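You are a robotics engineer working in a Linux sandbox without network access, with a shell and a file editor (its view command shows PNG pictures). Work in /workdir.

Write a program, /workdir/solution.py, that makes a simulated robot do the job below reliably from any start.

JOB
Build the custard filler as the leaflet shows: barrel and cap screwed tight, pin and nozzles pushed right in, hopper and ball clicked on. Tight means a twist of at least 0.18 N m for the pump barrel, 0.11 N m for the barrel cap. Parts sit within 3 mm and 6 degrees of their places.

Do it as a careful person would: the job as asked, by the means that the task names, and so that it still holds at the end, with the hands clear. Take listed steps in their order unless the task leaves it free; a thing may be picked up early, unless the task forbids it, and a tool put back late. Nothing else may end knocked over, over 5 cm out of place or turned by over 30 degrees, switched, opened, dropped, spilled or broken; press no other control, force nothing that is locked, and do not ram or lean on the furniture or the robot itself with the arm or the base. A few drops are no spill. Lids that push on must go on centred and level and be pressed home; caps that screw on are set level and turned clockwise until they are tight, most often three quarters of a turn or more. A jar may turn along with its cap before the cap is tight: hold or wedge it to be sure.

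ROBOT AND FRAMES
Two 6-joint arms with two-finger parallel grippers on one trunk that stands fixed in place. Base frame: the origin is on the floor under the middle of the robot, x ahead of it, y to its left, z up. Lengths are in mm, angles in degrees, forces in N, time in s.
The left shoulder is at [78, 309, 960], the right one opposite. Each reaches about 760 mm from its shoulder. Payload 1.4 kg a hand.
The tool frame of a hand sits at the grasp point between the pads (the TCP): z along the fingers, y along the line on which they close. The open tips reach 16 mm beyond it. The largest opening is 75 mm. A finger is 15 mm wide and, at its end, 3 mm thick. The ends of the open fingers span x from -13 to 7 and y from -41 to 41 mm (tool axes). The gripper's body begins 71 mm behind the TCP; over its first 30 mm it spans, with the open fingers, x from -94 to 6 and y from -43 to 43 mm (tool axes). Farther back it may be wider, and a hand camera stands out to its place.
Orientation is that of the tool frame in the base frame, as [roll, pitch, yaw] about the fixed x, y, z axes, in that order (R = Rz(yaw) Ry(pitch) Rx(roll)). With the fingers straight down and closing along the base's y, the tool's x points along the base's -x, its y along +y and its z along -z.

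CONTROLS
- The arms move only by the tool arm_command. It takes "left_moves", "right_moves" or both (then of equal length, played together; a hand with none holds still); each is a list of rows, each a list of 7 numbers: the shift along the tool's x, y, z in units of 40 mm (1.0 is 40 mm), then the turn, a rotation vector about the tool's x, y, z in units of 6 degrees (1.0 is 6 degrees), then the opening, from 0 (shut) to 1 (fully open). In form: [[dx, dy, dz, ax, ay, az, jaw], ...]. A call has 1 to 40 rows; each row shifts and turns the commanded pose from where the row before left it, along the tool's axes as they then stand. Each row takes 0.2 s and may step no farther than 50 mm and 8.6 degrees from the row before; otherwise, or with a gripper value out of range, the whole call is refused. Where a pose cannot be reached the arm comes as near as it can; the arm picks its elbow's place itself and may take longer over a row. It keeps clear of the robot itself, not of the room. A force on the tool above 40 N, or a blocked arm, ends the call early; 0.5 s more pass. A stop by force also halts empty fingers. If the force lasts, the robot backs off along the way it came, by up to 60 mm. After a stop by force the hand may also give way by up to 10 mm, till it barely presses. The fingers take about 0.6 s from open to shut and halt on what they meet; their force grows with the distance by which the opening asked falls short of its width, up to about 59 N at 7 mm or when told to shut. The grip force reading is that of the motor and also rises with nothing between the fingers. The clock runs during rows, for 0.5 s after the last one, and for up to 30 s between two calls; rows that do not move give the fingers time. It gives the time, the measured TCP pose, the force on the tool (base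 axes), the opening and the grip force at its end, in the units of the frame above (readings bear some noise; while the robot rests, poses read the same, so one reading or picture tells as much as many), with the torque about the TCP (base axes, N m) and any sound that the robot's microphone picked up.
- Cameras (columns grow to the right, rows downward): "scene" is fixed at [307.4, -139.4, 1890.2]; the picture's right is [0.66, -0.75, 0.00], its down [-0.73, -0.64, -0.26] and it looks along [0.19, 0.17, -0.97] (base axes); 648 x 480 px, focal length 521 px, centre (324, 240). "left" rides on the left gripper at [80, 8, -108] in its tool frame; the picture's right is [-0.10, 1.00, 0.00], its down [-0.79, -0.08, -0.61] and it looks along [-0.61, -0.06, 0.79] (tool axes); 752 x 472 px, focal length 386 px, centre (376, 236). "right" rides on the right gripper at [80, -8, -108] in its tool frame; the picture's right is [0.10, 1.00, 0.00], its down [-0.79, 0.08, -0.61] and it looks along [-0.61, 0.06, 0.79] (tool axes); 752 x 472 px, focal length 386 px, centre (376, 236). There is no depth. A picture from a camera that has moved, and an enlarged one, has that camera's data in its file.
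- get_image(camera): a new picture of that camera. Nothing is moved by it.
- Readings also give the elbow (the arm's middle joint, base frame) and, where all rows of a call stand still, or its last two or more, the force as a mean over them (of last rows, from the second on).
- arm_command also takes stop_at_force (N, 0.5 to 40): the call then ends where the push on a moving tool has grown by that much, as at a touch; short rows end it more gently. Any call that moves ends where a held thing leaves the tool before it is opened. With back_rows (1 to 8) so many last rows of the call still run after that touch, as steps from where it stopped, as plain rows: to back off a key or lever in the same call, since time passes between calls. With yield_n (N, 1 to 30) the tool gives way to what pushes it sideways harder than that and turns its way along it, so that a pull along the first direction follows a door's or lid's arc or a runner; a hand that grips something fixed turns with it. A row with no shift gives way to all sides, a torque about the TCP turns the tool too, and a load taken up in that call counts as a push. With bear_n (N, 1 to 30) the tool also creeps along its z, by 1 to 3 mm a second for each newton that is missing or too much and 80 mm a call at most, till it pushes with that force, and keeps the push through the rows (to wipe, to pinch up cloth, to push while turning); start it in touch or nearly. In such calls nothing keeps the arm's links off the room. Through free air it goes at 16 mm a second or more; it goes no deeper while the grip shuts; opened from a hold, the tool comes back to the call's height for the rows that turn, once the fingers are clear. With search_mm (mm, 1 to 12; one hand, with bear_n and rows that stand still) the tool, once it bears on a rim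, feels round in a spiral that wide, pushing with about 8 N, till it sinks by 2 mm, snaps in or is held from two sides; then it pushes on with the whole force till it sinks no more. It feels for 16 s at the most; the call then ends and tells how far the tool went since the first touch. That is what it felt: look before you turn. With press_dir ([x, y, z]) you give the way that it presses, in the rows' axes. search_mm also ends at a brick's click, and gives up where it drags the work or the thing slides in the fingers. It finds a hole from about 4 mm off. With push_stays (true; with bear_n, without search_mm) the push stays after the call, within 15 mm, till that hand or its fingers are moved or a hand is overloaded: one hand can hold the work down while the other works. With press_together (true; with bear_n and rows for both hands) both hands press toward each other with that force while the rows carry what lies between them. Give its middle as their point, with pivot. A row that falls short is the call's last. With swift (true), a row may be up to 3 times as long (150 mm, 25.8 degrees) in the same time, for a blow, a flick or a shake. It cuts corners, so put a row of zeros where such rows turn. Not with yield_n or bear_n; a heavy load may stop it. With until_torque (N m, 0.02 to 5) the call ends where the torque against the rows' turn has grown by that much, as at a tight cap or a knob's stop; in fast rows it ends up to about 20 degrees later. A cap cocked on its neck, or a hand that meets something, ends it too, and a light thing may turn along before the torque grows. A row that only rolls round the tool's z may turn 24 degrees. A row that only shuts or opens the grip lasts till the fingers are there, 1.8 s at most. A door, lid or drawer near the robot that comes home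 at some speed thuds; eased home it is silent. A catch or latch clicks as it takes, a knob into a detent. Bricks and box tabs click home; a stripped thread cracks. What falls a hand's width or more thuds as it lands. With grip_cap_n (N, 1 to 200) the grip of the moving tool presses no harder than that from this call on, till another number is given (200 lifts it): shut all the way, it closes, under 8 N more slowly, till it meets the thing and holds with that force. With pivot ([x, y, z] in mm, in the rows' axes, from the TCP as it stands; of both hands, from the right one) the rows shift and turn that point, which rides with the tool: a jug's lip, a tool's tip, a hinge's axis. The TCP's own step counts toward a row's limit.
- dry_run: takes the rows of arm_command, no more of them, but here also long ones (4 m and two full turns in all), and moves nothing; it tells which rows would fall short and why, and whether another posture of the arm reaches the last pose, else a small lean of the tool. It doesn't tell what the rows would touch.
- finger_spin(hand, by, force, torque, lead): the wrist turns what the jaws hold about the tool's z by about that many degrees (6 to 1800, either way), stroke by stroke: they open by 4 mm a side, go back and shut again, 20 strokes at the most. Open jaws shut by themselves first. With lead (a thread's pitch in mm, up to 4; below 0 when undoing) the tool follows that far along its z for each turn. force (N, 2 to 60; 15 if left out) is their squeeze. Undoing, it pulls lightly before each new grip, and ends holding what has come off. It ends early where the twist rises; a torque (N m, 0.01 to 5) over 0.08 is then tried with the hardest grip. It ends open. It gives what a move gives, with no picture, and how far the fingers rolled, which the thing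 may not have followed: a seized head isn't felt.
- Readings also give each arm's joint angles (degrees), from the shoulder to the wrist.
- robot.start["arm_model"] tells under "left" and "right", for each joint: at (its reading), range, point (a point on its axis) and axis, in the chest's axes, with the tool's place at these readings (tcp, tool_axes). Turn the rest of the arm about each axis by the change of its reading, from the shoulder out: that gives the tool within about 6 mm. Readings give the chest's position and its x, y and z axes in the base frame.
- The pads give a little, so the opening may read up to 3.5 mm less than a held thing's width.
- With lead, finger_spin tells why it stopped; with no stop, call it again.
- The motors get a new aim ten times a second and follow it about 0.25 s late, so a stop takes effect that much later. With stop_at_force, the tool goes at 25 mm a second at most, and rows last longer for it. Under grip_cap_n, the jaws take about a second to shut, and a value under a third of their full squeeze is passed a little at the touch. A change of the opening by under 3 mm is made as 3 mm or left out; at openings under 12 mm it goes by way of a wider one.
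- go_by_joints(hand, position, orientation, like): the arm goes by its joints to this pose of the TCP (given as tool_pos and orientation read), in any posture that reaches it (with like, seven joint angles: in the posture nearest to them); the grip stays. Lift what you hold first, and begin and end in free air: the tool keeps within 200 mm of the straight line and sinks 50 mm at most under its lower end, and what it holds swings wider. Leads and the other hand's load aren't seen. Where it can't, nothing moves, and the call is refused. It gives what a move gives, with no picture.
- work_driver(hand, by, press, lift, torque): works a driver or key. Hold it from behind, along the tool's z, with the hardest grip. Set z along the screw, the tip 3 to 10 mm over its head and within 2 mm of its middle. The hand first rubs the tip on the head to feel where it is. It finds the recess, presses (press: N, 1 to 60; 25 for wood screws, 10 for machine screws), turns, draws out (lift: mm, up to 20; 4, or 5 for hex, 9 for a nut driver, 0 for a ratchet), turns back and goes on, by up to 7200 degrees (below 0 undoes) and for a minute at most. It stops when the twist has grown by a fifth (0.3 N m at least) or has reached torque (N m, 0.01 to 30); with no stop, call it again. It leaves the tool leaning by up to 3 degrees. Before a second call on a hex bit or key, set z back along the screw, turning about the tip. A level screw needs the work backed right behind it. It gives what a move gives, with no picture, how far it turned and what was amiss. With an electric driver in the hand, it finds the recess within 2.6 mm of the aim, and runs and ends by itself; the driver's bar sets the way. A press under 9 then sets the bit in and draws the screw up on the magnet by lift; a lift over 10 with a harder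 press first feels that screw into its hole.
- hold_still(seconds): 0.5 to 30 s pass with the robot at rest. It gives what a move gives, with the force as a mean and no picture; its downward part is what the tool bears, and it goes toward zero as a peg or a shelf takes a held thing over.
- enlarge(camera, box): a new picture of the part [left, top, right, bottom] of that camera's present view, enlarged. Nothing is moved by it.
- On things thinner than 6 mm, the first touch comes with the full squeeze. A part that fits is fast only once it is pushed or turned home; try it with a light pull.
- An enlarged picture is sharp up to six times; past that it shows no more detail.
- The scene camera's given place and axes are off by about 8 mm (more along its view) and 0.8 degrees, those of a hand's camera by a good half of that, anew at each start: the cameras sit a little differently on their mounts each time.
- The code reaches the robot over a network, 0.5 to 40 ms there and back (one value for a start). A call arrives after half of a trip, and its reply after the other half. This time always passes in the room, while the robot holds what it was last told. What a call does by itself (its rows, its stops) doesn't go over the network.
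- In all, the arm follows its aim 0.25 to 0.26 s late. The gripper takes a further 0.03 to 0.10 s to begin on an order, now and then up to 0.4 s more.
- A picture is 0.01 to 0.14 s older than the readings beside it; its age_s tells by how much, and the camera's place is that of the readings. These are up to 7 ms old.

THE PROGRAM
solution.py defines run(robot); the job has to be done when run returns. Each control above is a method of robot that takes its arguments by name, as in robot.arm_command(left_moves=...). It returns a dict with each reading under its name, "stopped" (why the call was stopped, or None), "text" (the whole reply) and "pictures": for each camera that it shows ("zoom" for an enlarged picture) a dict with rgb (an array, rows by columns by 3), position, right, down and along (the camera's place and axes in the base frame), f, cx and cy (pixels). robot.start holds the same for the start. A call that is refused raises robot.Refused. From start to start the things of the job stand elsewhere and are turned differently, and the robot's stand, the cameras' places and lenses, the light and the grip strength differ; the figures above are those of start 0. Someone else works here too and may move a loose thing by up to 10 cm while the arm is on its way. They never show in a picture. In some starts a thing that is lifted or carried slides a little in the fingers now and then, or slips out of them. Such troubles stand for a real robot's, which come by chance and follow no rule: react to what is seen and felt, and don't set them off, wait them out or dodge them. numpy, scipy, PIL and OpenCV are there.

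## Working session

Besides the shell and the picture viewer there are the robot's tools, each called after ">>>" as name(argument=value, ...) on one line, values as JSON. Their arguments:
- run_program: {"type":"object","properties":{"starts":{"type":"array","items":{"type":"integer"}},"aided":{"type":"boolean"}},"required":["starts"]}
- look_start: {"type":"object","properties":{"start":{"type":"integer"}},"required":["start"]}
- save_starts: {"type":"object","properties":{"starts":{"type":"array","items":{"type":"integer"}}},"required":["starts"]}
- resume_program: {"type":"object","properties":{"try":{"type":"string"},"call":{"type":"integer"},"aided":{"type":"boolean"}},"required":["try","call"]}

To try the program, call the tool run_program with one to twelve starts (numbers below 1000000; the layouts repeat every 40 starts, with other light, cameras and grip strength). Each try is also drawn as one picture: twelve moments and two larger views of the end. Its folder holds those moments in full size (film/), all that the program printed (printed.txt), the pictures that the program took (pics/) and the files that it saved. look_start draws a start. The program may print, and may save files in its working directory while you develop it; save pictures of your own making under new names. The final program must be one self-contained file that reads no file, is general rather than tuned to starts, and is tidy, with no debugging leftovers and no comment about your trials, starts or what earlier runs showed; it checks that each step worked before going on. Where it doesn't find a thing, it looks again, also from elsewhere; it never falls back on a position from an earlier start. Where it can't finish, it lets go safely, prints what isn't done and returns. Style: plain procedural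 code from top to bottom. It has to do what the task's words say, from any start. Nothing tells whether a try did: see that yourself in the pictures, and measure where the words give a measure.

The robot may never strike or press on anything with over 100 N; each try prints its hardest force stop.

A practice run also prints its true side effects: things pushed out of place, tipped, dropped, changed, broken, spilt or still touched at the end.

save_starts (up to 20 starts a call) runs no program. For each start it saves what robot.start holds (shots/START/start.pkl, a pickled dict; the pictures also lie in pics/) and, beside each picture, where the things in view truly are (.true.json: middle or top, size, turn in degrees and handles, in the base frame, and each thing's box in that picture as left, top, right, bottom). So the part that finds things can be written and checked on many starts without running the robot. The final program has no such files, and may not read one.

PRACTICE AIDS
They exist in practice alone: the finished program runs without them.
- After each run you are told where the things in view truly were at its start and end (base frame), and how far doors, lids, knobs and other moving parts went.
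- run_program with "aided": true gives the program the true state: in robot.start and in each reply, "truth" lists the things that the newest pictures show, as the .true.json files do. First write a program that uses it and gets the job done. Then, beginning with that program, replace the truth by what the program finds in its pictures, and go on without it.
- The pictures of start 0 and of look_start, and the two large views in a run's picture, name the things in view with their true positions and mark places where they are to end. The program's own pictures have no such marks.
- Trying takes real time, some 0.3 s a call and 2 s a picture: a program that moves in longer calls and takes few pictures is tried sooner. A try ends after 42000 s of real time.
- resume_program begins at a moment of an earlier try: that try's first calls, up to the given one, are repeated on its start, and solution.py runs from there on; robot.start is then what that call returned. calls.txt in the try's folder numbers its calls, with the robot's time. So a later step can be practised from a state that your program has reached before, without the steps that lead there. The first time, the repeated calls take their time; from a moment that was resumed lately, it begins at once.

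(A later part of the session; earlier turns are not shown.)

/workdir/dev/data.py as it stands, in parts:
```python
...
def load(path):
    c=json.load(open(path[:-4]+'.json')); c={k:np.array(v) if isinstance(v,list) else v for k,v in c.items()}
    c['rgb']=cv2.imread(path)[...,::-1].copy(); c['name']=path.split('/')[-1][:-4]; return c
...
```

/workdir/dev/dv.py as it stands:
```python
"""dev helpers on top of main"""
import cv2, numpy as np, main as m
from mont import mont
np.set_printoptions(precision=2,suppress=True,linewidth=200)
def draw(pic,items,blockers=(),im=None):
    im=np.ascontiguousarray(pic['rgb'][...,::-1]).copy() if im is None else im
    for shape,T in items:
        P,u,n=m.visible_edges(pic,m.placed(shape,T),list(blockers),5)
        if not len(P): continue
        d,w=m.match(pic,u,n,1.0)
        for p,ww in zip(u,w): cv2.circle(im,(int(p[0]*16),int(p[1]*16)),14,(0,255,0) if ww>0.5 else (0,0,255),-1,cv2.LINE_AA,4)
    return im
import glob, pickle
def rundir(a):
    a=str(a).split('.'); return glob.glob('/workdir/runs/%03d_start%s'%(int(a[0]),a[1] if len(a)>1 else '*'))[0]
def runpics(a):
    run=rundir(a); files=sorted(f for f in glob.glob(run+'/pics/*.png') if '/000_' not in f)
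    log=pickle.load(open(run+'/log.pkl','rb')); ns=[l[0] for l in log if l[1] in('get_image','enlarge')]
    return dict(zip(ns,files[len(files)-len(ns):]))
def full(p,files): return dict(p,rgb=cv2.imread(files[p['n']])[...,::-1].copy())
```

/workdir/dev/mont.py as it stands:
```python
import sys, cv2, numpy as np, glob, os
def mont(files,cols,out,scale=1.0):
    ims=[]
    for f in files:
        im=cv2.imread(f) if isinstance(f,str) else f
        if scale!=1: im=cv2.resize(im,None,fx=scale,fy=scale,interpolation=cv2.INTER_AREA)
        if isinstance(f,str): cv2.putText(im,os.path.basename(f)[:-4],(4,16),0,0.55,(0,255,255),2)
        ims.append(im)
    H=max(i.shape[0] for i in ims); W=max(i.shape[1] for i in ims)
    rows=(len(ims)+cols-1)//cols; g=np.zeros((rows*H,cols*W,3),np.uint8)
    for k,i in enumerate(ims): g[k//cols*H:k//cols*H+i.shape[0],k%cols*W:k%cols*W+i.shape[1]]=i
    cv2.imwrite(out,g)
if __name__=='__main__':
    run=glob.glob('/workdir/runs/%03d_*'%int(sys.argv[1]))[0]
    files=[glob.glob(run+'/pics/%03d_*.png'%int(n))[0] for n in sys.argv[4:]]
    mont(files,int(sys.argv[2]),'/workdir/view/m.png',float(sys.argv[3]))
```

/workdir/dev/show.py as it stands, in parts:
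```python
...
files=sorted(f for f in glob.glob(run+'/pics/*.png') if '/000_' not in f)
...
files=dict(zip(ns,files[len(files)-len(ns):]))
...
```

```bash
cd /workdir/dev; cat src/g_handling.py; cat go.py wrap.py lg.sh tr.py show.py build.py; cat ../solution.py
```

```text
# ---------------------------------------------------------------- taking parts up

def find_again(hand, name, pictures):
    """Seeks a part that is not where it was: near that place, from farther off too, and then all over the board."""
    place = carried(world['loose'].pop(name), kind(name)['middle'])
    for view in (None, (330, 20), (330, 30, 35), (330, 30, -35)):
        tool = view and viewpoint(hand, place, *view)
        if tool is not None:
            world['unseen'] = placed([box(-110, 110, -110, 110, -50, 70)], shift(place))
            travel(hand, tool)
            world['unseen'] = []
            pictures = pictures + [snap(hand)]
        at, worth = search(pictures, name, place)
        if worth > 0.6:
            world['loose'][name] = at
            return
    if survey([name]):
        raise Trouble('the %s is not to be found' % name)


def locate(hand, name):
    """Takes a close look at a loose part. Tells whether it still stands about where it was thought to."""
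    part, others, guess = kind(name), things([name]), world['loose'][name]
    picture = snap(hand)
    for wide, slope in ((5, 2 if part['axis'] is Y else 0.4), (8, 7)):
        spread = [wide, wide, wide / 2, slope, slope, 0 if part['axis'] is Z else wide / 2]
        at, quality = fit([picture], part['shape'], guess, shift(carried(guess, part['middle'])), spread, others)
        if quality > 0.45:
            break
    else:
        find_again(hand, name, [picture])
        return False
    if name == 'handle':
        ends = [at, at @ shift([117.3, 0, 0]) @ turn(Z, 180)]
        at = max(ends, key=lambda end: fit([picture], part['shape'][1:], end, end, [0.7] * 3 + [0] * 3,
                                           placed(part['shape'][:1], end))[1])
    world['loose'][name] = at
    return length(at[:3, 3] - guess[:3, 3]) < 15


def grasp(hand, name, at, tool, squeeze):
    """Shuts the fingers on a part, which should be at a pose for which the tool was to be at another."""
    arm, part = arms[hand], kind(name)
    log('pick miss', untwist(inverse(tool) @ tool_of(hand)).round(1))  #dev
    shut_jaw(hand, squeeze)
    log('gap', arm['gap'], 'for', part['width'], untwist(inverse(tool) @ tool_of(hand)).round(1))  #dev
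    off_centre = carried(inverse(tool_of(hand)) @ tool, FINGERTIP)[1]
    arm.update(held=name, grip=shift(-off_centre * Y) @ inverse(tool_of(hand)) @ at)
    return holding(hand)


def holding(hand):
    """Whether the fingers stand as far apart as the part in them is wide."""
    width = kind(arms[hand]['held'])['width']
    return max(width - 4.5, 0.25 * width) < arms[hand]['gap'] < width + 3


def pick(name, goal):
    """Takes a part up. Gives the hand, where the part is to go, and whether that is its seat."""
    part = kind(name)
    for _ in range(7):
        hand, hold, world['loose'][name], end, seated = plan(name, goal)
        if arms[hand]['aim_known']:
            open_jaw(hand, part['width'] + 18)
        travel(hand, shift(40 * Z) @ world['loose'][name] @ hold)
        settle(hand, shift(32 * Z) @ world['loose'][name] @ hold)
        if not locate(hand, name):
            continue
        settle(hand, shift(24 * Z) @ world['loose'][name] @ hold)
        if not locate(hand, name):
            continue
        at = world['loose'][name]
        glide(hand, at @ hold, 40)
        if grasp(hand, name, at, at @ hold, part['squeeze']):
            glide(hand, shift(25 * Z) @ tool_of(hand))
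            if see_held(hand, [snap(hand, held_points(hand))], things([name])):
                del world['loose'][name]
                return hand, end, seated
            glide(hand, shift(2 * Z) @ at @ hold)
        open_jaw(hand, part['width'] + 18)
        glide(hand, shift(35 * Z) @ at @ hold)
    raise Trouble('the %s cannot be taken up' % name)


def held_pose(hand):
    return tool_of(hand) @ arms[hand]['grip']


def held_points(hand):
    skin = carried(tool_of(hand), load_of(hand))
    return np.vstack([skin + 12, skin - 12])


def see_held(hand, pictures, blockers):
    """Measures how the part sits in the fingers. Tells whether it is there."""
    arm, best = arms[hand], (None, 0)
    pinch = tool_of(hand) @ shift([-2, 0, 10])
    for spread in ([1, 0.6, 1, 0.7, 2, 0.7], [4, 1, 4, 2, 7, 2], [7, 1.5, 7, 4, 16, 4]):
        result = fit(pictures, kind(arm['held'])['shape'], held_pose(hand), pinch, spread, blockers)
        best = result if result[1] > best[1] + 0.04 else best
        if best[1] > 0.52:
            break
    if best[1] > 0.38:
        arm['grip'] = inverse(tool_of(hand)) @ best[0]
    return best[1] > 0.38 and holding(hand)


def let_go(hand, way=-Z):
    """Opens the fingers and draws them back against a direction."""
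    open_jaw(hand, kind(arms[hand]['held'])['width'] + 10)
    glide(hand, shift(-30 * way) @ tool_of(hand), 50)


def set_down(hand, place):
    """Sets the held part down on the board."""
    arm, tool = arms[hand], place @ inverse(arms[hand]['grip'])
    travel(hand, shift(30 * Z) @ tool)
    glide(hand, shift(-4 * Z) @ tool, 35)
    world['loose'][arm['held']] = held_pose(hand)
    let_go(hand)


# ---------------------------------------------------------------- putting parts in

def assembly(without=None):
    """The shape of the parts that are fitted."""
    return [solid for name, seat in world['fitted'].items() if name != without
            for solid in placed(kind(name)['shape'], world['body'] @ seat)]


def seat_of(name):
    """A part's seat in the body's frame, shifted with the part that it goes into or onto."""
    part, mouth = kind(name), SEATS[name] - kind(name)['entry'] * kind(name)['way']
    moved = world['fitted'][part['mate']] @ inverse(shift(SEATS[part['mate']])) if part['mate'] else np.eye(4)
    return shift(SEATS[name] + carried(moved, mouth) - mouth)


def way_of(name):
    return world['body'][:3, :3] @ kind(name)['way']


def look(hand, name, wide=1.5):
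    """Measures the body, the mate and the held part from close by a part's seat. Gives an enlarged picture."""
    part, arm = kind(name), arms[hand]
    mouth = world['body'] @ shift(SEATS[name] - part['entry'] * part['way'])
    held = placed(part['shape'], held_pose(hand)) if arm['held'] else []
    points = corners(mouth[:3, 3], 35)
    pictures = [snap(hand), snap(hand, np.vstack([points, held_points(hand)]) if held else points)]
    best = None, 0
    for spread in (wide, 6, 12):
        at, _ = fit(pictures[:1], BODY, world['body'], mouth, [spread] * 3 + [spread / 6] * 3, held + assembly())
        result = fit(pictures, BODY, at, mouth, [1, 1, 1, 0.25, 0.25, 0.25], held + assembly())
        best = result if result[1] > best[1] + 0.03 else best
        if best[1] > 0.48:
            break
    if best[1] < 0.4:
        raise Trouble('the body is not to be seen from the seat of the %s' % name)
    world['body'] = best[0]
    body, mate = placed(BODY, world['body']), part['mate']
    if mate and held:
        at, quality = fit(pictures, kind(mate)['shape'], world['body'] @ world['fitted'][mate], mouth,
                          [1.2, 1.2, 0.5, 0.8, 0.8, 0.4], held + body + assembly(mate))
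        if quality > 0.4:
            world['fitted'][mate] = inverse(world['body']) @ at
    if held and not see_held(hand, pictures[1:], body + assembly(name)):
        raise Trouble('the %s has left the fingers' % name)
    log('look', name, misfit(hand, name).round(1) if held else '', mate and (seat_of(name)[:3, 3] - SEATS[name]).round(1))  #dev
    return pictures[1]


def come_near(hand, name, tool):
    """Goes to a pose near a part's seat, given in the body's frame, after a look from farther off."""
    for back in (45, 20, 0):
        off = shift(back * (backward(world['body'] @ tool) + 0.5 * Z)) @ world['body'] @ tool
        joints = joints_for(hand, off)
        if min(room_in_joints(joints) - 3, joints[2] - 36, clearance(hand, [joints], arms[hand]['gap'], things(), load_of(hand))[0] - 8) > 0:
            break
    travel(hand, off)
    look(hand, name, 5)
    travel(hand, world['body'] @ tool)


def misfit(hand, name):
    """The shift and turn of the held part from its seat."""
    return untwist(inverse(world['body'] @ seat_of(name)) @ held_pose(hand))


def short_of(hand, name):
    """How far the held part still has to go along its way."""
    return -misfit(hand, name)[:3] @ kind(name)['way']


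def off_line(hand, name):
    return length(np.cross(misfit(hand, name)[:3], kind(name)['way']))


def tool_before(hand, name, back):
    """The tool's pose when the held part is that far from its seat. Once well in, it heads for the plain seat."""
    part = kind(name)
    seat = seat_of(name) if back > part['entry'] - 20 else shift(SEATS[name])
    return world['body'] @ shift(-back * part['way']) @ seat @ inverse(arms[hand]['grip'])


def sideways(hand, name):
    """The direction across a part's way in which the camera judges distances worst, and the one square to it."""
    across = np.cross(held_pose(hand)[:3, 3] - eye_of(hand)[:3, 3], way_of(name))
    return np.cross(way_of(name), across) / length(across), across / length(across)


def rock(hand, name, force):
    """Pushes the held part lightly along its way and moves it round, so that it slips in."""
    angles, sizes = np.arange(20) * np.pi / 3, np.r_[np.linspace(0.7, 1.7, 15), 1.3, 0.9, 0.5, 0, 0]
    round_and_round = np.c_[np.sin(angles), 0.7 * np.sin(angles - np.minimum(angles, np.pi / 2))] * sizes[:, None]
    push(hand, tool_before(hand, name, short_of(hand, name)), held_pose(hand)[:3, 3],
         force * way_of(name) + round_and_round @ sideways(hand, name))
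    log('rock', misfit(hand, name).round(1))  #dev


def enter(hand, name):
    """Steers the held part by sight into the mouth of its seat. Where it sticks, it tries again a little aside."""
    arm, part, upright = arms[hand], kind(name), kind(name)['way'][2] != 0
    inside = max(part['entry'] - 4, part['drop'] + 1.5)
    for aside in (0, 0, 1.2, -1.2, 0, 2.4, -2.4, 0, 3.5, -3.5):
        offset = shift(aside * sideways(hand, name)[0])
        for _ in range(4):
            settle(hand, offset @ tool_before(hand, name, part['entry'] + 10), way_of(name))
            look(hand, name)
            error = untwist(inverse(offset @ tool_before(hand, name, short_of(hand, name)) @ arm['grip']) @ held_pose(hand))
            if length(error[:3]) < (3 if upright else 1.2) and length(error[3:]) < 2 and short_of(hand, name) > part['entry'] + 6:
                break
        if upright:
            trim(hand, arm['grip'][:3, 3], (offset @ tool_before(hand, name, part['entry']) @ arm['grip'])[:3, 3])
            lower = (part['entry'] - 7 - short_of(hand, name)) / levers(hand, held_pose(hand)[:3, 3])[0][1, 2]
            lead = (arm['lag'][0] + arm['lag'][1]) / 2 + lower * np.array([[0.3], [0.6], [0.8], [1], [1]])
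            play(hand, resting(hand) + lead * np.eye(6)[1])
        else:
            glide(hand, offset @ tool_before(hand, name, part['entry'] - 8), 14)
        log('dip', aside, misfit(hand, name).round(1), 'inside', inside)  #dev
        if short_of(hand, name) > inside:
            rock(hand, name, 2.5)
        look(hand, name)
        if short_of(hand, name) < inside and off_line(hand, name) < (13 if part['mate'] == 'piston' else 3.5):
            if part['mate'] == 'piston':  # the rod leans with the part that is now round it
                world['fitted']['piston'] = shift(SEATS['piston'])
            return
        glide(hand, shift((short_of(hand, name) - part['entry'] - 16) * way_of(name)) @ tool_of(hand), 40)
    raise Trouble('the %s does not go into its seat' % name)


def feed(hand, name):
    """Moves the held part on along its way, a little at a time, until it is at its depth or sticks."""
    part = kind(name)
    for _ in range(8):
        if short_of(hand, name) < part['drop'] + 1.5:
            return
        back = max(short_of(hand, name) - 14, part['drop'] - 1)
        glide(hand, tool_before(hand, name, back), 35)
        log('feed', round(back, 1), misfit(hand, name).round(1), arms[hand]['force'])  #dev
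        if short_of(hand, name) > back + 4:
            rock(hand, name, 3.5)
            if short_of(hand, name) > back + 4:
                return


def see_seated(hand, name):
    """Measures where a part that has been let go sits on the body."""
    part, close = kind(name), look(hand, name, 2)
    guess = world['body'] @ seat_of(name)
    at, quality = fit([close], part['shape'], guess, guess @ shift(part['middle']), [1.5, 1.5, 3, 2, 2, 1],
                      placed(BODY, world['body']) + assembly(name))
    log('SEATED', name, round(quality, 2), untwist(inverse(guess) @ at).round(1))  #dev
    return inverse(world['body']) @ at


def bring(name):
    """Takes a part up and feeds it into its seat. Gives the hand that holds it there."""
    seated = False
    while not seated:
        goal = world['body'] @ shift(SEATS[name])
        hand, end, seated = pick(name, goal)
        if not seated:
            set_down(hand, end)
    arms[hand]['grip'] = arms[hand]['grip'] @ inverse(end) @ goal
    come_near(hand, name, inverse(world['body']) @ tool_before(hand, name, kind(name)['entry'] + 20))
    enter(hand, name)
    feed(hand, name)
    save('fed ' + name)  #dev
    return hand


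def stroke(hand, name, holds, squeeze):
    """Grips a fitted part at the first hold, turns it through the others and lets go. Gives the twist at the end."""
    arm = arms[hand]
    at = world['body'] @ shift([*SEATS[name][:2], world['fitted'][name][2, 3]])
    glide(hand, at @ holds[0], 40)
    if not grasp(hand, name, at, at @ holds[0], squeeze):
        open_jaw(hand, kind(name)['width'] + 16)
        return 0
    follow(hand, joints_for(hand, shift(-3 * Z) @ at @ holds[1:]))
    twist = arm['torque'][2] + np.cross(tool_of(hand)[:3, 3] - at[:3, 3], arm['force'])[2] / 1000
    log('stroke', squeeze, len(holds), 'twist %.2f' % twist, untwist(inverse(at @ holds[-1]) @ tool_of(hand)).round(1), arm['force'], arm['torque'])  #dev
    if arm['aim_known']:
        play(hand, [resting(hand)])
    else:
        set_aim(hand, arm['read'])
    open_jaw(hand, kind(name)['width'] + 16)
    follow(hand, joints_for(hand, at @ holds[::-1]))
    return twist


def screw(name):
    """Turns a part down its thread in long strokes with a grip that slips at the end, then tight in short firm ones."""
    part, (hand, holds) = kind(name), plan_strokes(name)
    middle = holds[len(holds) // 2 - 2:][:4]
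    open_jaw(hand, part['width'] + 16)
    come_near(hand, name, world['fitted'][name] @ shift(20 * Z) @ holds[len(holds) // 2])
    follow(hand, joints_for(hand, world['body'] @ world['fitted'][name] @ shift(5 * Z) @ holds[len(holds) // 2::-1]))
    last, firm = np.inf, 0
    for _ in range(40):
        world['fitted'][name] = see_seated(hand, name)
        height = world['fitted'][name][2, 3] - SEATS[name][2]
        if firm >= 2:
            break
        if firm or height < 0.4 or height > last - 0.01 * len(holds):
            firm = firm + 1 if stroke(hand, name, middle, 130 * part['tight']) > part['tight'] + 0.12 else 0
            last = np.inf
        else:
            stroke(hand, name, holds, 75 * part['tight'])
            last = height
    glide(hand, shift(30 * Z) @ tool_of(hand))


def put_in(name):
    hand = bring(name)
    let_go(hand, way_of(name))
    world['fitted'][name] = shift(SEATS[name])
    world['fitted'][name] = see_seated(hand, name)
    if kind(name)['tight']:
        save('set ' + name)  #dev
        screw(name)
    truth()  #dev
    save(name)  #dev
"""go.py RUN CALL 'python code' : writes the dev solution"""
import sys
res=None if sys.argv[1]=='-' else (int(sys.argv[1].split('.')[0]),int(sys.argv[2]))+tuple(sys.argv[1].split('.')[1:])
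body=''.join('    '+l+'\n' for l in sys.argv[3].split('\n'))
open('/workdir/solution.py','w').write("import sys\nsys.path.insert(0,'/workdir/dev')\nfrom wrap import *\nfrom main import *\nfrom wrap import log\ndef job():\n"+body+"def run(robot):\n    begin(robot,%r); guarded(job)\n"%(res,))
"""dev wrapper: logs calls, draws fits, saves state for resuming"""
import os, sys, pickle, time, traceback, glob, json
import numpy as np, cv2
import main as m, dv
class Rob:
    def __init__(s,robot,n=0): s.r=robot; s.start=robot.start; s.Refused=robot.Refused; s.n=n; s.t=robot.start.get('time',0); s.log=[]; s.truth=robot.start.get('truth')
    def __getattr__(s,name):
        def f(**k):
            r=getattr(s.r,name)(**k)
            if name!='dry_run': s.n+=1
            s.t=r.get('time',s.t)
            if r.get('truth'): s.truth=r['truth']
            if r.get('stopped'): log('STOPPED',r['stopped'])
            for l in r.get('text','').split('\n'):
                if any(w in l for w in ('sound','hear','click','thud','crack')): log('SOUND',l)
            for p in r.get('pictures',{}).values(): p['n']=s.n
            s.log.append((s.n,name,k,{a:b for a,b in r.items() if a!='pictures'}))
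            return r
        return f
T0=time.time()
def log(*a):
    with open('dev.txt','a') as f: print('[%d %.0fs r%.0f]'%(m.robot.n,m.robot.t,time.time()-T0),*a,file=f)
def name_of(shape):
    return 'body' if shape is m.BODY else next((k for k,v in m.KIT.items() if v['shape'] is shape),'other')
def pretty(T): return m.untwist(T).round(1)
FITS=[]; quiet=[0]
def hook():
    fit=m.fit
    def fit2(pictures,shape,guess,frame,spread,blockers=()):
        at,q=fit(pictures,shape,guess,frame,spread,blockers)
        if not quiet[0]:
            log('  fit',name_of(shape),[p.get('n') for p in pictures],'q %.2f'%q,'d',m.untwist(m.inverse(frame)@at@m.inverse(guess)@frame).round(1))
            FITS.append(([{k:v for k,v in p.items() if k in('n','f','cx','cy','pose','hand')} for p in pictures],name_of(shape),shape,guess,frame,spread,blockers,at,q))
        return at,q
    m.fit=fit2
    for fn in ('search','find_body'):
        def w(f,fn):
            def g(*a,**k):
                quiet[0]+=1
                try: r=f(*a,**k)
                finally: quiet[0]-=1
                log(' ',fn,a[1:2],'%.2f'%r[1],None if r[0] is None else pretty(m.inverse(m.world.get('board',np.eye(4)))@r[0]))
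                if a and r[0] is not None and r[1]>0.5: FITS.append(([{k:v for k,v in p.items() if k in('n','f','cx','cy','pose','hand')} for p in a[0]],a[1],m.kind(a[1])['shape'],r[0],r[0],None,m.things([a[1]]),r[0],r[1]))
                return r
            return g
        setattr(m,fn,w(getattr(m,fn),fn))
    m.log=log; m.save=save; m.truth=truth; m.pretty=pretty
def save(tag):
    w={k:v for k,v in m.world.items() if k!='cameras'}; w['cameras']={c:{a:b for a,b in p.items() if a!='rgb'} for c,p in m.world['cameras'].items()}
    pickle.dump((w,m.arms),open('state_%d.pkl'%m.robot.n,'wb')); log('STATE',tag)
def truth(*names):
    t={}
    for x in m.robot.truth or []: t.setdefault(x['name'],[]).append(x)
    if 'filler body' not in t: return
    b=t['filler body'][0]; B=m.shift(b['centre'])@m.turn(m.Z,b['yaw'])@m.shift([-2.5,45,-103])
    log('TRUTH body',b['centre'],b['yaw'],[(x['name'],(m.carried(m.inverse(B),x['centre'])).round().tolist(),x['tilt']) for n in t for x in t[n] if n!='filler body' and abs(m.carried(m.inverse(B),x['centre'])[0])<140])
def begin(robot,resume=None):
    m.robot=Rob(robot,resume[1] if resume else 0); hook()
    if resume:
        w,a=pickle.load(open(glob.glob('/workdir/runs/%03d_start%s/state_%d.pkl'%(resume[0],resume[2] if len(resume)>2 else '*',resume[1]))[0],'rb')); m.world.update(w); m.arms.update(a); m.world['body']=m.twist(m.untwist(m.world['body']))
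def end():
    pickle.dump(FITS,open('fits.pkl','wb')); pickle.dump(m.robot.log,open('log.pkl','wb'))
def guarded(f):
    try: f()
    except Exception: log(traceback.format_exc()); print(traceback.format_exc()[-200:])
    finally: end()
#!/bin/bash
# lg.sh RUN [grep -v pattern]
cat /workdir/runs/$(printf %03d ${1%.*})_start$( [[ $1 == *.* ]] && echo ${1#*.} || echo '*')/dev.txt | grep -v "${2:-    glide}" | sed 's/ r[0-9]*\]/]/; s/  */ /g; s/\[ /[/g; s/ \]/]/g'
"""tr.py RUN name... : changes of the truth along a run (body frame)"""
from dv import *
from main import *
import sys
L=pickle.load(open(rundir(sys.argv[1])+'/log.pkl','rb')); last={}; B=None
for n,name,k,r in L:
    T=r.get('truth') or []
    for x in T:
        if x['name']=='filler body': B=shift(x['centre'])@turn(Z,x['yaw'])@shift([-2.5,45,-103]); 
    for w in sys.argv[2:]:
        v=[(x['centre'] if B is None or w=='body' else carried(inverse(B),x['centre']).round().tolist(),x['yaw'],x['tilt']) for x in T if w in x['name']]
        if v and v!=last.get(w): print(n,w,v); last[w]=v
"""show.py RUN COLS SCALE n1 n2 ... : pictures with the fits drawn"""
from dv import *
import sys,glob,pickle,os
run=rundir(sys.argv[1])
F=pickle.load(open(run+'/fits.pkl','rb')); ims=[]
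files=sorted(f for f in glob.glob(run+'/pics/*.png') if '/000_' not in f)
log=pickle.load(open(run+'/log.pkl','rb')); ns=[l[0] for l in log if l[1] in('get_image','enlarge')]
files=dict(zip(ns,files[len(files)-len(ns):]))
for a in sys.argv[4:]:
    n=int(a.rstrip('r')); im=cv2.imread(files[n]); last={}
    for pics,name,shape,guess,frame,spread,bl,at,q in F:
        for p in pics:
            if p['n']==n and name!='other': last[name,tuple((at[:3,3]/25).round())]=(dict(p,rgb=im[...,::-1].copy()),shape,at,bl)
    if not a.endswith('r'):
        for p,shape,at,bl in last.values(): im=draw(p,[(shape,at)],bl,im)
    if im.shape[1]==752: im=im[::-1,::-1].copy()
    cv2.putText(im,str(n),(4,20),0,0.7,(0,255,255),2); ims.append(im)
mont(ims,int(sys.argv[2]),'/workdir/view/m.png',float(sys.argv[3]))
import glob
s=''.join(open(f).read() for f in sorted(glob.glob('/workdir/dev/src/*.py')))
open('/workdir/dev/main.py','w').write(s)
open('/workdir/dev/final.py','w').write(''.join(l for l in s.splitlines(True) if not l.rstrip().endswith('#dev')).rstrip()+'\n')
import sys
sys.path.insert(0,'/workdir/dev')
from wrap import *
from main import *
from wrap import log
def job():
    
    name='pin'
    hand=bring(name)
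    a=arms[hand]
    log('in',misfit(hand,name).round(1))
    at=held_pose(hand)
    open_jaw(hand,30)
    tool=shift(-8*way_of(name))@tool_of(hand)
    glide(hand,tool,30)
    grasp(hand,name,at,tool,60)
    look(hand,name)
    save('regrip')
    last=1
    for F in (4,8,12,16,20,24,28):
        r=push(hand,tool_before(hand,name,short_of(hand,name)),held_pose(hand)[:3,3],np.outer(np.linspace(last,F,3),way_of(name))); last=F
        look(hand,name)
        log('PUSH',F,misfit(hand,name).round(1),a['force'],(a['aim']-a['read']).round(1))
        if short_of(hand,name)<0.7: break
    push(hand,tool_before(hand,name,short_of(hand,name)),held_pose(hand)[:3,3],np.outer(np.linspace(last,0.5,5),way_of(name)))
    let_go(hand,way_of(name))
    world['fitted'][name]=see_seated(hand,name)
    truth(); save(name)
    
def run(robot):
    begin(robot,(31, 753)); guarded(job)
```

```bash
cd /workdir/dev; python3 tr.py 32 handle | head -20; ./lg.sh 32 "    glide\|  fit" | head -50
```

```text
754 handle [([79.0, 116.0, 8.0], -111.0, 90)]
1023 handle [([79.0, 115.0, 8.0], -111.0, 90)]
[753 992s] grasp pin right tilt 50 1.06 1.02
[764 1006s] pick miss [0.9 0.2 -0.3 -0.2 -0.1 -0.2]
[765 1007s] gap 24.7 for 17.5 [0.9 -0.6 -0.3 0. -0.1 -0.2]
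[767 1010s] grasp pin right tilt 50 1.1 1.02
[778 1020s] pick miss [0.1 0.2 -0.6 -0. 0.2 -0.]
[779 1022s] gap 16.4 for 17.5 [0.4 -1.4 -0.4 -0. -0.2 -0.2]
[786 1031s] look pin [2.5 -108.8 20.3 4. -0.9 0.] None
[792 1036s] look pin [-1.8 -52.1 0.7 -0.2 0.4 -0.] None
[797 1040s] look pin [0.2 -51.4 1.6 -0.3 -0.1 0.2] None
[802 1043s] look pin [2.4 -53.6 -2.3 -0.5 -0.2 0.1] None
[807 1047s] look pin [-0.4 -53.4 -0.9 -0.1 -0.2 0.1] None
[808 1050s] dip 0 [0.9 -42.5 -0.6 -1.5 -1.2 0.7] inside 38
[809 1054s] rock [0.8 -40.2 -2.5 -0.5 -0.7 0.1]
[812 1055s] look pin [0.2 -41.6 -2.8 0.3 -0.9 -0.1] None
[818 1060s] look pin [-0.2 -49.9 1.6 -1.5 0.4 0.9] None
[823 1064s] look pin [0.5 -52.8 -1.6 0.1 -0.3 0.2] None
[828 1068s] look pin [0.7 -52.2 -1.5 -0.3 -0.3 0.3] None
[833 1072s] look pin [-0.8 -51.4 1.1 -0.3 0.1 0.2] None
[834 1074s] dip 0 [-0.3 -42.4 -0.9 -1.3 -0.8 0.6] inside 38
[835 1079s] rock [0.6 -41.2 -2.8 -0.6 -0.5 0.]
[838 1080s] look pin [-0.9 -43.3 -3.3 0.2 -0.7 -0.1] None
[844 1084s] look pin [1.8 -51. -2.6 -0.5 -0. -0.2] None
[849 1088s] look pin [-0.7 -52. 1.2 0.1 0.2 -0.1] None
[854 1092s] look pin [-0.6 -53. -2.7 -0.2 0.1 0.1] None
[859 1096s] look pin [-0. -52.1 -0.1 -0.3 0. 0.4] None
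[860 1098s] dip 1.2 [1.7 -42.2 -3. -1.5 -1.1 0.6] inside 38
[861 1103s] rock [1.5 -39.1 -3. -0.3 -0.6 -0.1]
[864 1104s] look pin [0. -41.5 -3.1 0.2 -0.8 -0.2] None
[870 1109s] look pin [2.1 -51.3 0.9 -4.6 0.4 0.1] None
[875 1112s] look pin [1. -53.9 -1.2 -1. -0.1 0.4] None
[880 1116s] look pin [-0.5 -51. 0.1 -0.3 0. 0.1] None
[885 1120s] look pin [0.7 -53.9 -1.3 -0.3 -0.3 0.3] None
[886 1122s] dip -1.2 [1. -42.2 -2.2 -1.4 -1.2 0.6] inside 38
[887 1127s] rock [2.1 -40.7 -3.3 -0.6 -1. 0.1]
[890 1128s] look pin [-0.1 -42.8 -3. 0.2 -1.2 0.3] None
[896 1133s] look pin [2.5 -50.1 2.2 -0.1 0.5 0.1] None
[901 1136s] look pin [-0.6 -53.5 -0.2 -0.4 -0. 0.3] None
[902 1139s] dip 0 [-0.2 -44. -1.1 -1.3 -1.4 0.9] inside 38
[903 1143s] rock [0.5 -42.7 -2.6 -0.5 -0.8 0.1]
[906 1144s] look pin [-1. -44.2 -2.8 -0.8 -0.9 0.4] None
[912 1149s] look pin [-1.4 -51.1 -3.6 -0.3 0.1 0.1] None
[917 1153s] look pin [-3. -51.7 -2. -0.2 0.2 0.2] None
[922 1156s] look pin [-3.1 -52.4 -1.3 -0.2 0.3 0.2] None
[927 1160s] look pin [-1.7 -50.3 -3.4 -0.6 0.1 0.1] None
[928 1162s] dip 2.4 [-0.7 -42.7 -2.6 -1.1 -1.3 0.5] inside 38
[929 1166s] rock [-0.2 -42.1 -2.9 -0.5 -0.9 0.3]
[932 1168s] look pin [-1.3 -43.1 -3.3 -0.4 -1. 0.2] None
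[938 1172s] look pin [3.6 -51. 1.4 -0.4 0.2 0.] None
[943 1176s] look pin [0.2 -53.7 3.2 0.3 0.3 0.] None
[948 1180s] look pin [1. -52.6 1. 0. 0.1 0.1] None
```

View /workdir/runs/032_start0/film.png

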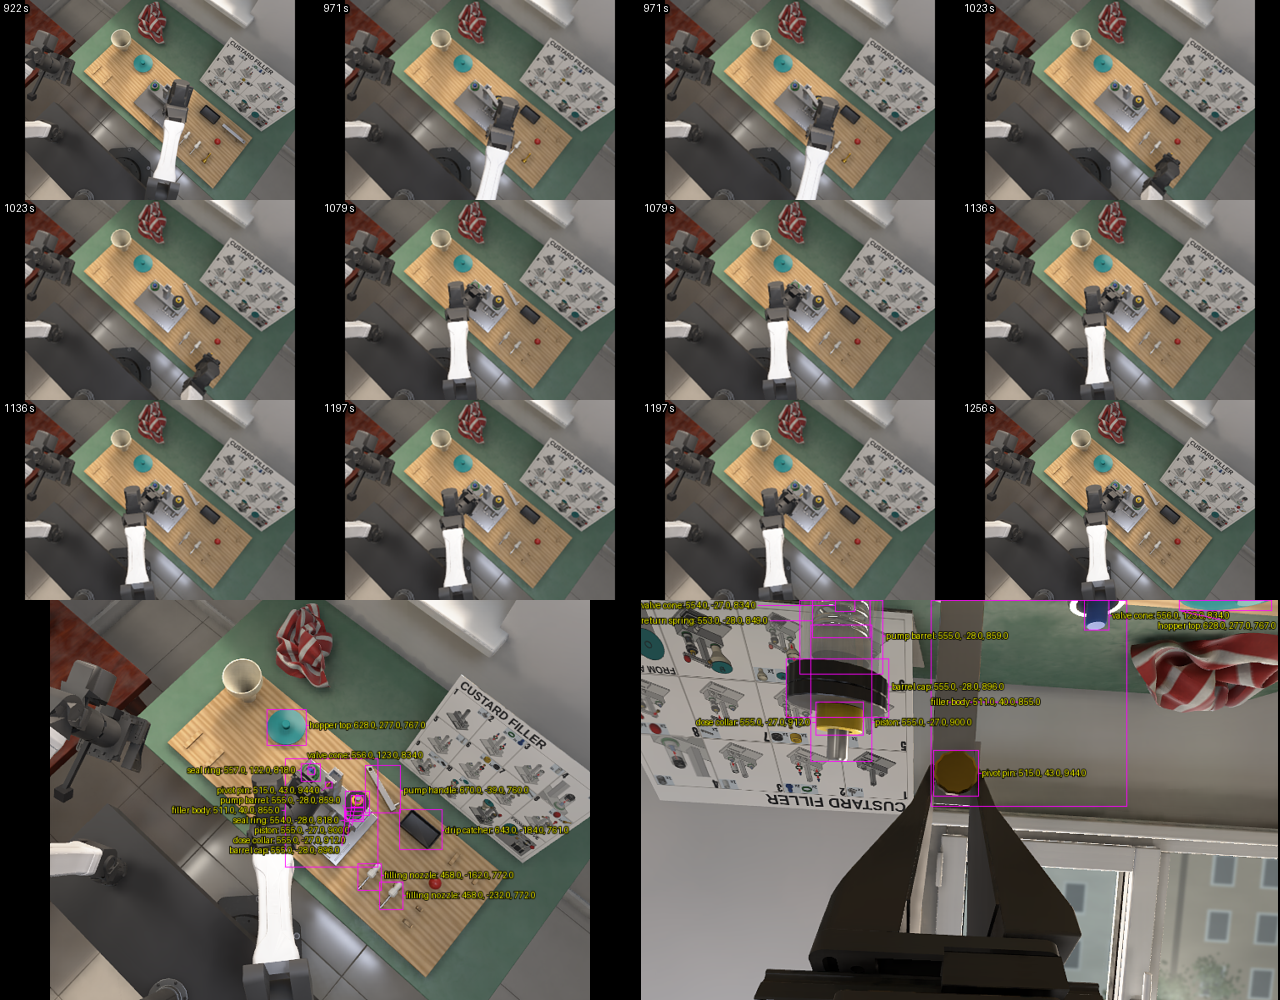

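```bash
cd /workdir/dev; ./lg.sh 32 "    glide" | head -24; python3 show.py 32 3 0.6 758r 762r 771r 775 781 786; ls ../runs/020_start0/pics | head -60 | tr '\n' ' '
```

```text
[753 992s] grasp pin right tilt 50 1.06 1.02
[759 1001s] fit pin [759] q 0.58 d [-1.4 3.8 0.8 0.1 2.8 1.5]
[763 1005s] fit pin [763] q 0.59 d [-0.5 -0. -0.5 0. 0.4 0.4]
[764 1006s] pick miss [0.9 0.2 -0.3 -0.2 -0.1 -0.2]
[765 1007s] gap 24.7 for 17.5 [0.9 -0.6 -0.3 0. -0.1 -0.2]
[767 1010s] grasp pin right tilt 50 1.1 1.02
[773 1015s] fit pin [773] q 0.55 d [-0.1 0. 0. 0. 1. -0.4]
[777 1019s] fit pin [777] q 0.56 d [0.1 0.3 -0.1 0. -0.1 0.3]
[778 1020s] pick miss [0.1 0.2 -0.6 -0. 0.2 -0.]
[779 1022s] gap 16.4 for 17.5 [0.4 -1.4 -0.4 -0. -0.2 -0.2]
[782 1024s] fit pin [782] q 0.38 d [3.5 -0.2 -4.2 0.2 0.2 0.2]
[782 1024s] fit pin [782] q 0.33 d [4.7 -0.4 -4. 0.8 4.8 0.5]
[782 1024s] fit pin [782] q 0.42 d [4.3 0.1 -3.5 -0.9 4.6 -0.5]
[786 1031s] fit body [785] q 0.64 d [-2.2 -1.1 1.3 -0.4 0.3 -0.5]
[786 1031s] fit body [785, 786] q 0.69 d [-0.1 -0.7 -0.4 0.2 0. -0.2]
[786 1031s] fit pin [786] q 0.43 d [0.1 -0. -0.4 0.1 -0.4 0.]
[786 1031s] fit pin [786] q 0.52 d [-0.5 -0.4 -1.9 1. -4.5 0.5]
[786 1031s] look pin [2.5 -108.8 20.3 4. -0.9 0.] None
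[792 1036s] fit body [791] q 0.66 d [0.6 0.8 0.3 0.1 -0.1 -0.]
[792 1036s] fit body [791, 792] q 0.68 d [-0.1 -0.8 -0.4 0.4 -0. -0.]
[792 1036s] fit pin [792] q 0.51 d [-0. -0.1 -0.1 0.2 -0.2 0.1]
[792 1036s] fit pin [792] q 0.50 d [-0. -0.1 -0.1 0.3 -0.3 0.1]
[792 1036s] fit pin [792] q 0.50 d [0. -0.2 -0.2 0.4 -0.3 0.1]
[792 1036s] look pin [-1.8 -52.1 0.7 -0.2 0.4 -0.] None
077_right.json 077_right.png 082_zoom.json 082_zoom.png 085_zoom.json 085_zoom.png 089_zoom.json 089_zoom.png 093_zoom.json 093_zoom.png 096_zoom.json 096_zoom.png 100_zoom.json 100_zoom.png 103_zoom.json 103_zoom.png 107_zoom.json 107_zoom.png 110_zoom.json 110_zoom.png 114_zoom.json 114_zoom.png 119_zoom.json 119_zoom.png 122_zoom.json 122_zoom.png 126_zoom.json 126_zoom.png 129_zoom.json 129_zoom.png 133_zoom.json 133_zoom.png 136_zoom.json 136_zoom.png 140_zoom.json 140_zoom.png 143_zoom.json 143_zoom.png 147_zoom.json 147_zoom.png 150_zoom.json 150_zoom.png 154_zoom.json 154_zoom.png 157_zoom.json 157_zoom.png Traceback (most recent call last):
  File "/workdir/dev/show.py", line 10, in <module>
    n=int(a.rstrip('r')); im=cv2.imread(files[n]); last={}
                                        ~~~~~^^^
KeyError: 758
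```

```bash
cd /workdir/dev; python3 show.py 32 3 0.62 759 763r 782r 782 786r 792r
```

```text
(no output)
```

View /workdir/view/m.png

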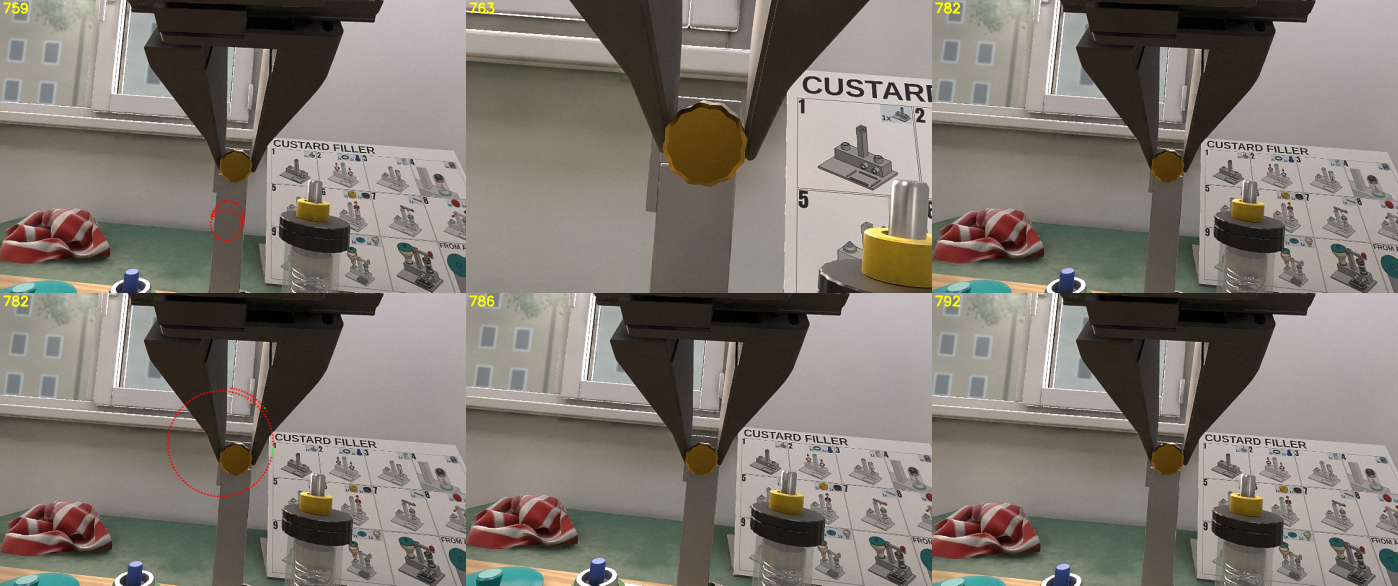

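```bash
cd /workdir/dev; ls ../runs/032_start0/pics | grep -c png; python3 - <<'E'
import re
s=open('wrap.py').read()
s=s.replace("for p in r.get('pictures',{}).values(): p['n']=s.n\n","for p in r.get('pictures',{}).values():\n                p['n']=s.n\n                if name in('get_image','enlarge'): os.makedirs('my',exist_ok=True); cv2.imwrite('my/%d.png'%s.n,p['rgb'][...,::-1],[cv2.IMWRITE_PNG_COMPRESSION,1])\n")
open('wrap.py','w').write(s)
s=open('show.py').read()
s=s.replace("files=dict(zip(ns,files[len(files)-len(ns):]))","files={n:run+'/my/%d.png'%n for n in ns}")
open('show.py','w').write(s)
E
cat dv.py; df -h /workdir | tail -1; python3 - <<'E'
import sys; sys.path.insert(0,'/workdir/dev')
from dv import *
import glob,cv2
fs=sorted(glob.glob('/workdir/runs/020_start0/pics/*zoom.png'))
ims=[]
for f in fs:
    im=cv2.imread(f)[::-1,::-1].copy(); cv2.putText(im,f[-12:-9],(4,40),0,1.5,(0,255,255),3); ims.append(im)
mont(ims,7,'/workdir/view/m.png',0.25)
E
```

```text
100
"""dev helpers on top of main"""
import cv2, numpy as np, main as m
from mont import mont
np.set_printoptions(precision=2,suppress=True,linewidth=200)
def draw(pic,items,blockers=(),im=None):
    im=np.ascontiguousarray(pic['rgb'][...,::-1]).copy() if im is None else im
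    for shape,T in items:
        P,u,n=m.visible_edges(pic,m.placed(shape,T),list(blockers),5)
        if not len(P): continue
        d,w=m.match(pic,u,n,1.0)
        for p,ww in zip(u,w): cv2.circle(im,(int(p[0]*16),int(p[1]*16)),14,(0,255,0) if ww>0.5 else (0,0,255),-1,cv2.LINE_AA,4)
    return im
import glob, pickle
def rundir(a):
    a=str(a).split('.'); return glob.glob('/workdir/runs/%03d_start%s'%(int(a[0]),a[1] if len(a)>1 else '*'))[0]
def runpics(a):
    run=rundir(a); files=sorted(f for f in glob.glob(run+'/pics/*.png') if '/000_' not in f)
    log=pickle.load(open(run+'/log.pkl','rb')); ns=[l[0] for l in log if l[1] in('get_image','enlarge')]
    return dict(zip(ns,files[len(files)-len(ns):]))
def full(p,files): return dict(p,rgb=cv2.imread(files[p['n']])[...,::-1].copy())
/dev/vda        252G  2.2G   79G   3% /
```

View /workdir/view/m.png

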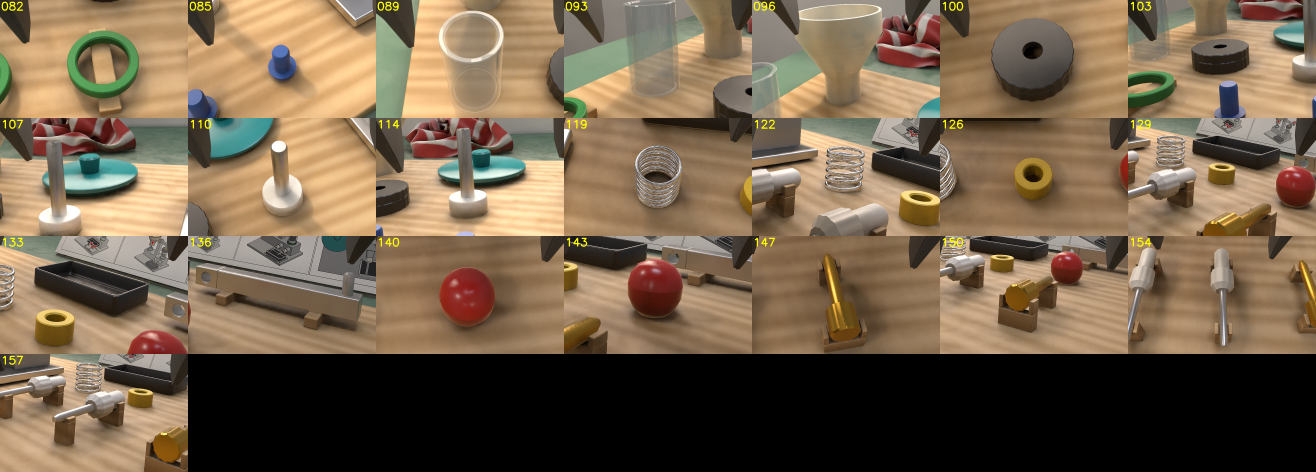

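```bash
cd /workdir/dev; python3 - <<'E'
import sys; sys.path.insert(0,'/workdir/dev')
from dv import *
ims=[]
for n in (147,150,154,157):
    im=cv2.imread('/workdir/runs/020_start0/pics/%03d_zoom.png'%n)[::-1,::-1].copy(); ims.append(im)
mont(ims,2,'/workdir/view/m.png',0.8)
E
```

```text
(no output)
```

View /workdir/view/m.png

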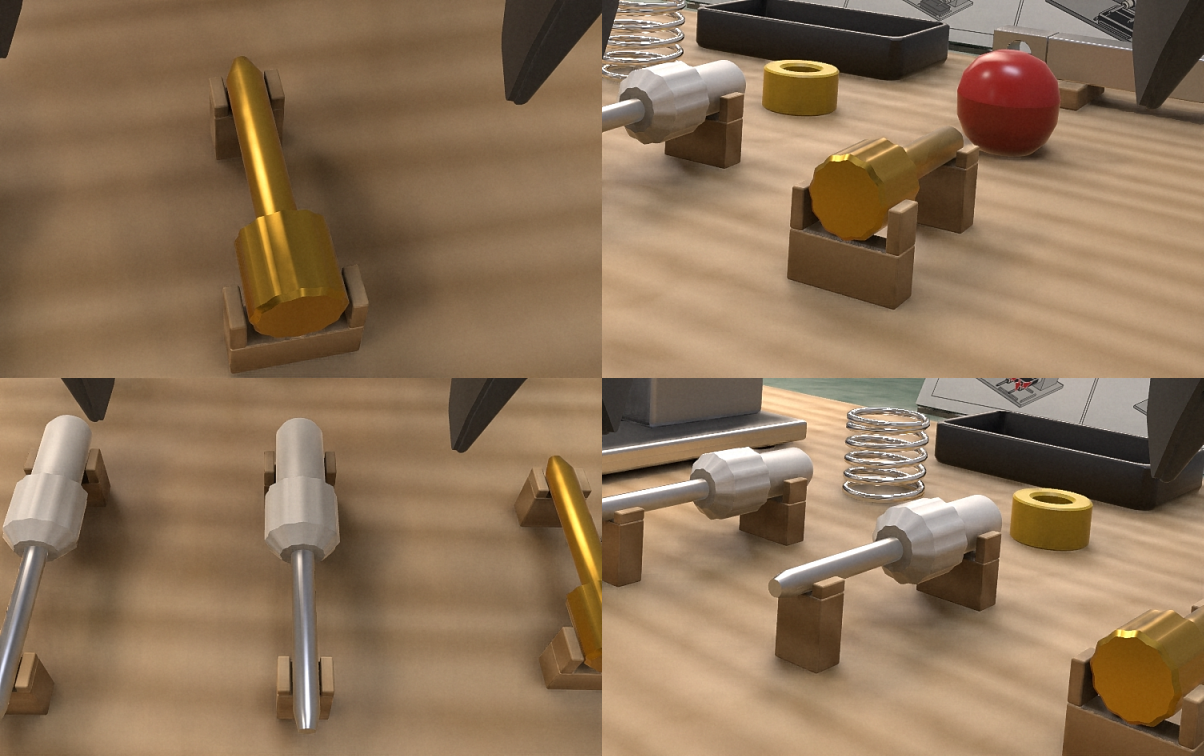

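```bash
cd /workdir/dev; ./lg.sh 32 "  fit" | sed -n 18,52p | cut -c1-170; python3 - <<'E'
import pickle
L=pickle.load(open('/workdir/runs/032_start0/log.pkl','rb'))
for n,name,k,r in L:
    if n in (790,808): print(r['right_joint angles'])
E
```

```text
[794 1038s] glide [-1.2 1.9 -2.7 0.5 -0.6 -1.] err [0.06 0.12 0.5 -0.67 0.16 0.07] aim-read [-0.24 0.65 -0.36 -0.07 -0.17 -0.39] L
[797 1040s] look pin [0.2 -51.4 1.6 -0.3 -0.1 0.2] None
[799 1042s] glide [-1.1 1.8 -2.6 0.5 -0.5 -1.1] err [0.17 0.2 -0.49 -0.16 0.22 0.03] aim-read [-0.09 0.8 -1.1 0.44 -0.11 -0.39] L
[802 1043s] look pin [2.4 -53.6 -2.3 -0.5 -0.2 0.1] None
[804 1046s] glide [-1.1 2.4 -3.7 1.6 -0.4 -1.2] err [-0.14 0.02 -0.07 -0.19 0.24 0.17] aim-read [-0.32 0.72 -0.93 0.41 -0.1 -0.23] L
[807 1047s] look pin [-0.4 -53.4 -0.9 -0.1 -0.2 0.1] None
[808 1050s] glide [-1.8 2.8 -4.5 0.6 -1.1 -1.5] err [-0.48 0.11 0.62 -2.67 0.37 -0.01] aim-read [-0.73 0.82 -0.27 -2.16 0.04 -0.32] 
[808 1050s] dip 0 [0.9 -42.5 -0.6 -1.5 -1.2 0.7] inside 38
[809 1054s] rock [0.8 -40.2 -2.5 -0.5 -0.7 0.1]
[812 1055s] look pin [0.2 -41.6 -2.8 0.3 -0.9 -0.1] None
[813 1057s] glide [1.5 -2.5 3.9 -0.6 0.9 1.5] err [0.97 -0.88 0.34 3.13 0.12 0.13] aim-read [1.25 -2.49 0.92 2.41 0.44 0.49] 
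[815 1059s] glide [-1.1 1.3 -2.5 0.7 -0.7 -1.] err [0.06 -0.03 0.31 0.07 0.13 0.12] aim-read [-0.19 0.68 -0.58 0.57 -0.2 -0.19] L
[818 1060s] look pin [-0.2 -49.9 1.6 -1.5 0.4 0.9] None
[820 1063s] glide [-1. 1.7 -2.8 1.1 -0.5 -0.7] err [-0.03 -0.13 0.04 -0.25 0.09 0.1] aim-read [-0.25 0.56 -0.7 0.29 -0.18 -0.16] L
[823 1064s] look pin [0.5 -52.8 -1.6 0.1 -0.3 0.2] None
[825 1067s] glide [-1.1 1.8 -2.7 0.9 -0.8 -0.8] err [-0.04 -0.06 -0.21 0.06 -0.21 0.07] aim-read [-0.28 0.57 -0.93 0.47 -0.48 -0.14] L
[828 1068s] look pin [0.7 -52.2 -1.5 -0.3 -0.3 0.3] None
[830 1070s] glide [-1. 1.4 -2.2 0.5 -0.5 -0.9] err [0.01 -0.1 0.44 -0.28 0.15 0.13] aim-read [-0.25 0.5 -0.39 0.16 -0.23 -0.04] L
[833 1072s] look pin [-0.8 -51.4 1.1 -0.3 0.1 0.2] None
[834 1074s] glide [-1.5 2.5 -3.6 0. -0.7 -1.5] err [-0.56 0.3 0.1 -1.95 0.37 -0.25] aim-read [-0.81 0.85 -0.51 -2.12 -0. -0.36] 
[834 1074s] dip 0 [-0.3 -42.4 -0.9 -1.3 -0.8 0.6] inside 38
[835 1079s] rock [0.6 -41.2 -2.8 -0.6 -0.5 0.]
[838 1080s] look pin [-0.9 -43.3 -3.3 0.2 -0.7 -0.1] None
[839 1081s] glide [1.4 -2.2 3.4 -0.4 0.8 1.3] err [0.81 -0.56 0.02 3. 0.3 0.14] aim-read [1.09 -2.17 0.6 2.28 0.62 0.5] 
[841 1083s] glide [-1.3 2. -2.4 0.1 -0.8 -1.2] err [-0.02 -0.16 0.1 -0.44 0.06 -0.17] aim-read [-0.28 0.38 -0.51 0. -0.31 -0.28] L
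[844 1084s] look pin [1.8 -51. -2.6 -0.5 -0. -0.2] None
[846 1087s] glide [-1.2 1.8 -2.4 0.7 -0.7 -1.2] err [-0.05 0.17 0.19 -0.3 -0.05 -0.18] aim-read [-0.31 0.64 -0.36 0.14 -0.39 -0.38] L
[849 1088s] look pin [-0.7 -52. 1.2 0.1 0.2 -0.1] None
[851 1091s] glide [-1.1 1.8 -2.8 0.9 -0.4 -1.1] err [-0. -0.09 -0.05 -0.08 0.32 -0.01] aim-read [-0.29 0.46 -0.52 0.22 -0.04 -0.29] L
[854 1092s] look pin [-0.6 -53. -2.7 -0.2 0.1 0.1] None
[856 1095s] glide [-1.2 1.8 -2.4 0.6 -0.4 -1.3] err [0.07 0.16 0.11 -0.27 0.34 0.14] aim-read [-0.21 0.66 -0.37 -0.02 -0.03 -0.15] L
[859 1096s] look pin [-0. -52.1 -0.1 -0.3 0. 0.4] None
[860 1098s] glide [-1.5 2.9 -4.2 0.3 -0.5 -1.3] err [-0.35 0.39 -0.16 -2.01 0.46 -0.03] aim-read [-0.6 0.97 -0.59 -1.76 0.09 -0.25] 
[860 1098s] dip 1.2 [1.7 -42.2 -3. -1.5 -1.1 0.6] inside 38
[861 1103s] rock [1.5 -39.1 -3. -0.3 -0.6 -0.1]
[47.4, 34.4, 0.0, 73.8, 30.6, 124.4, 37.8]
[46.2, 36.9, 0.0, 69.4, 33.7, 123.1, 35.9]
```

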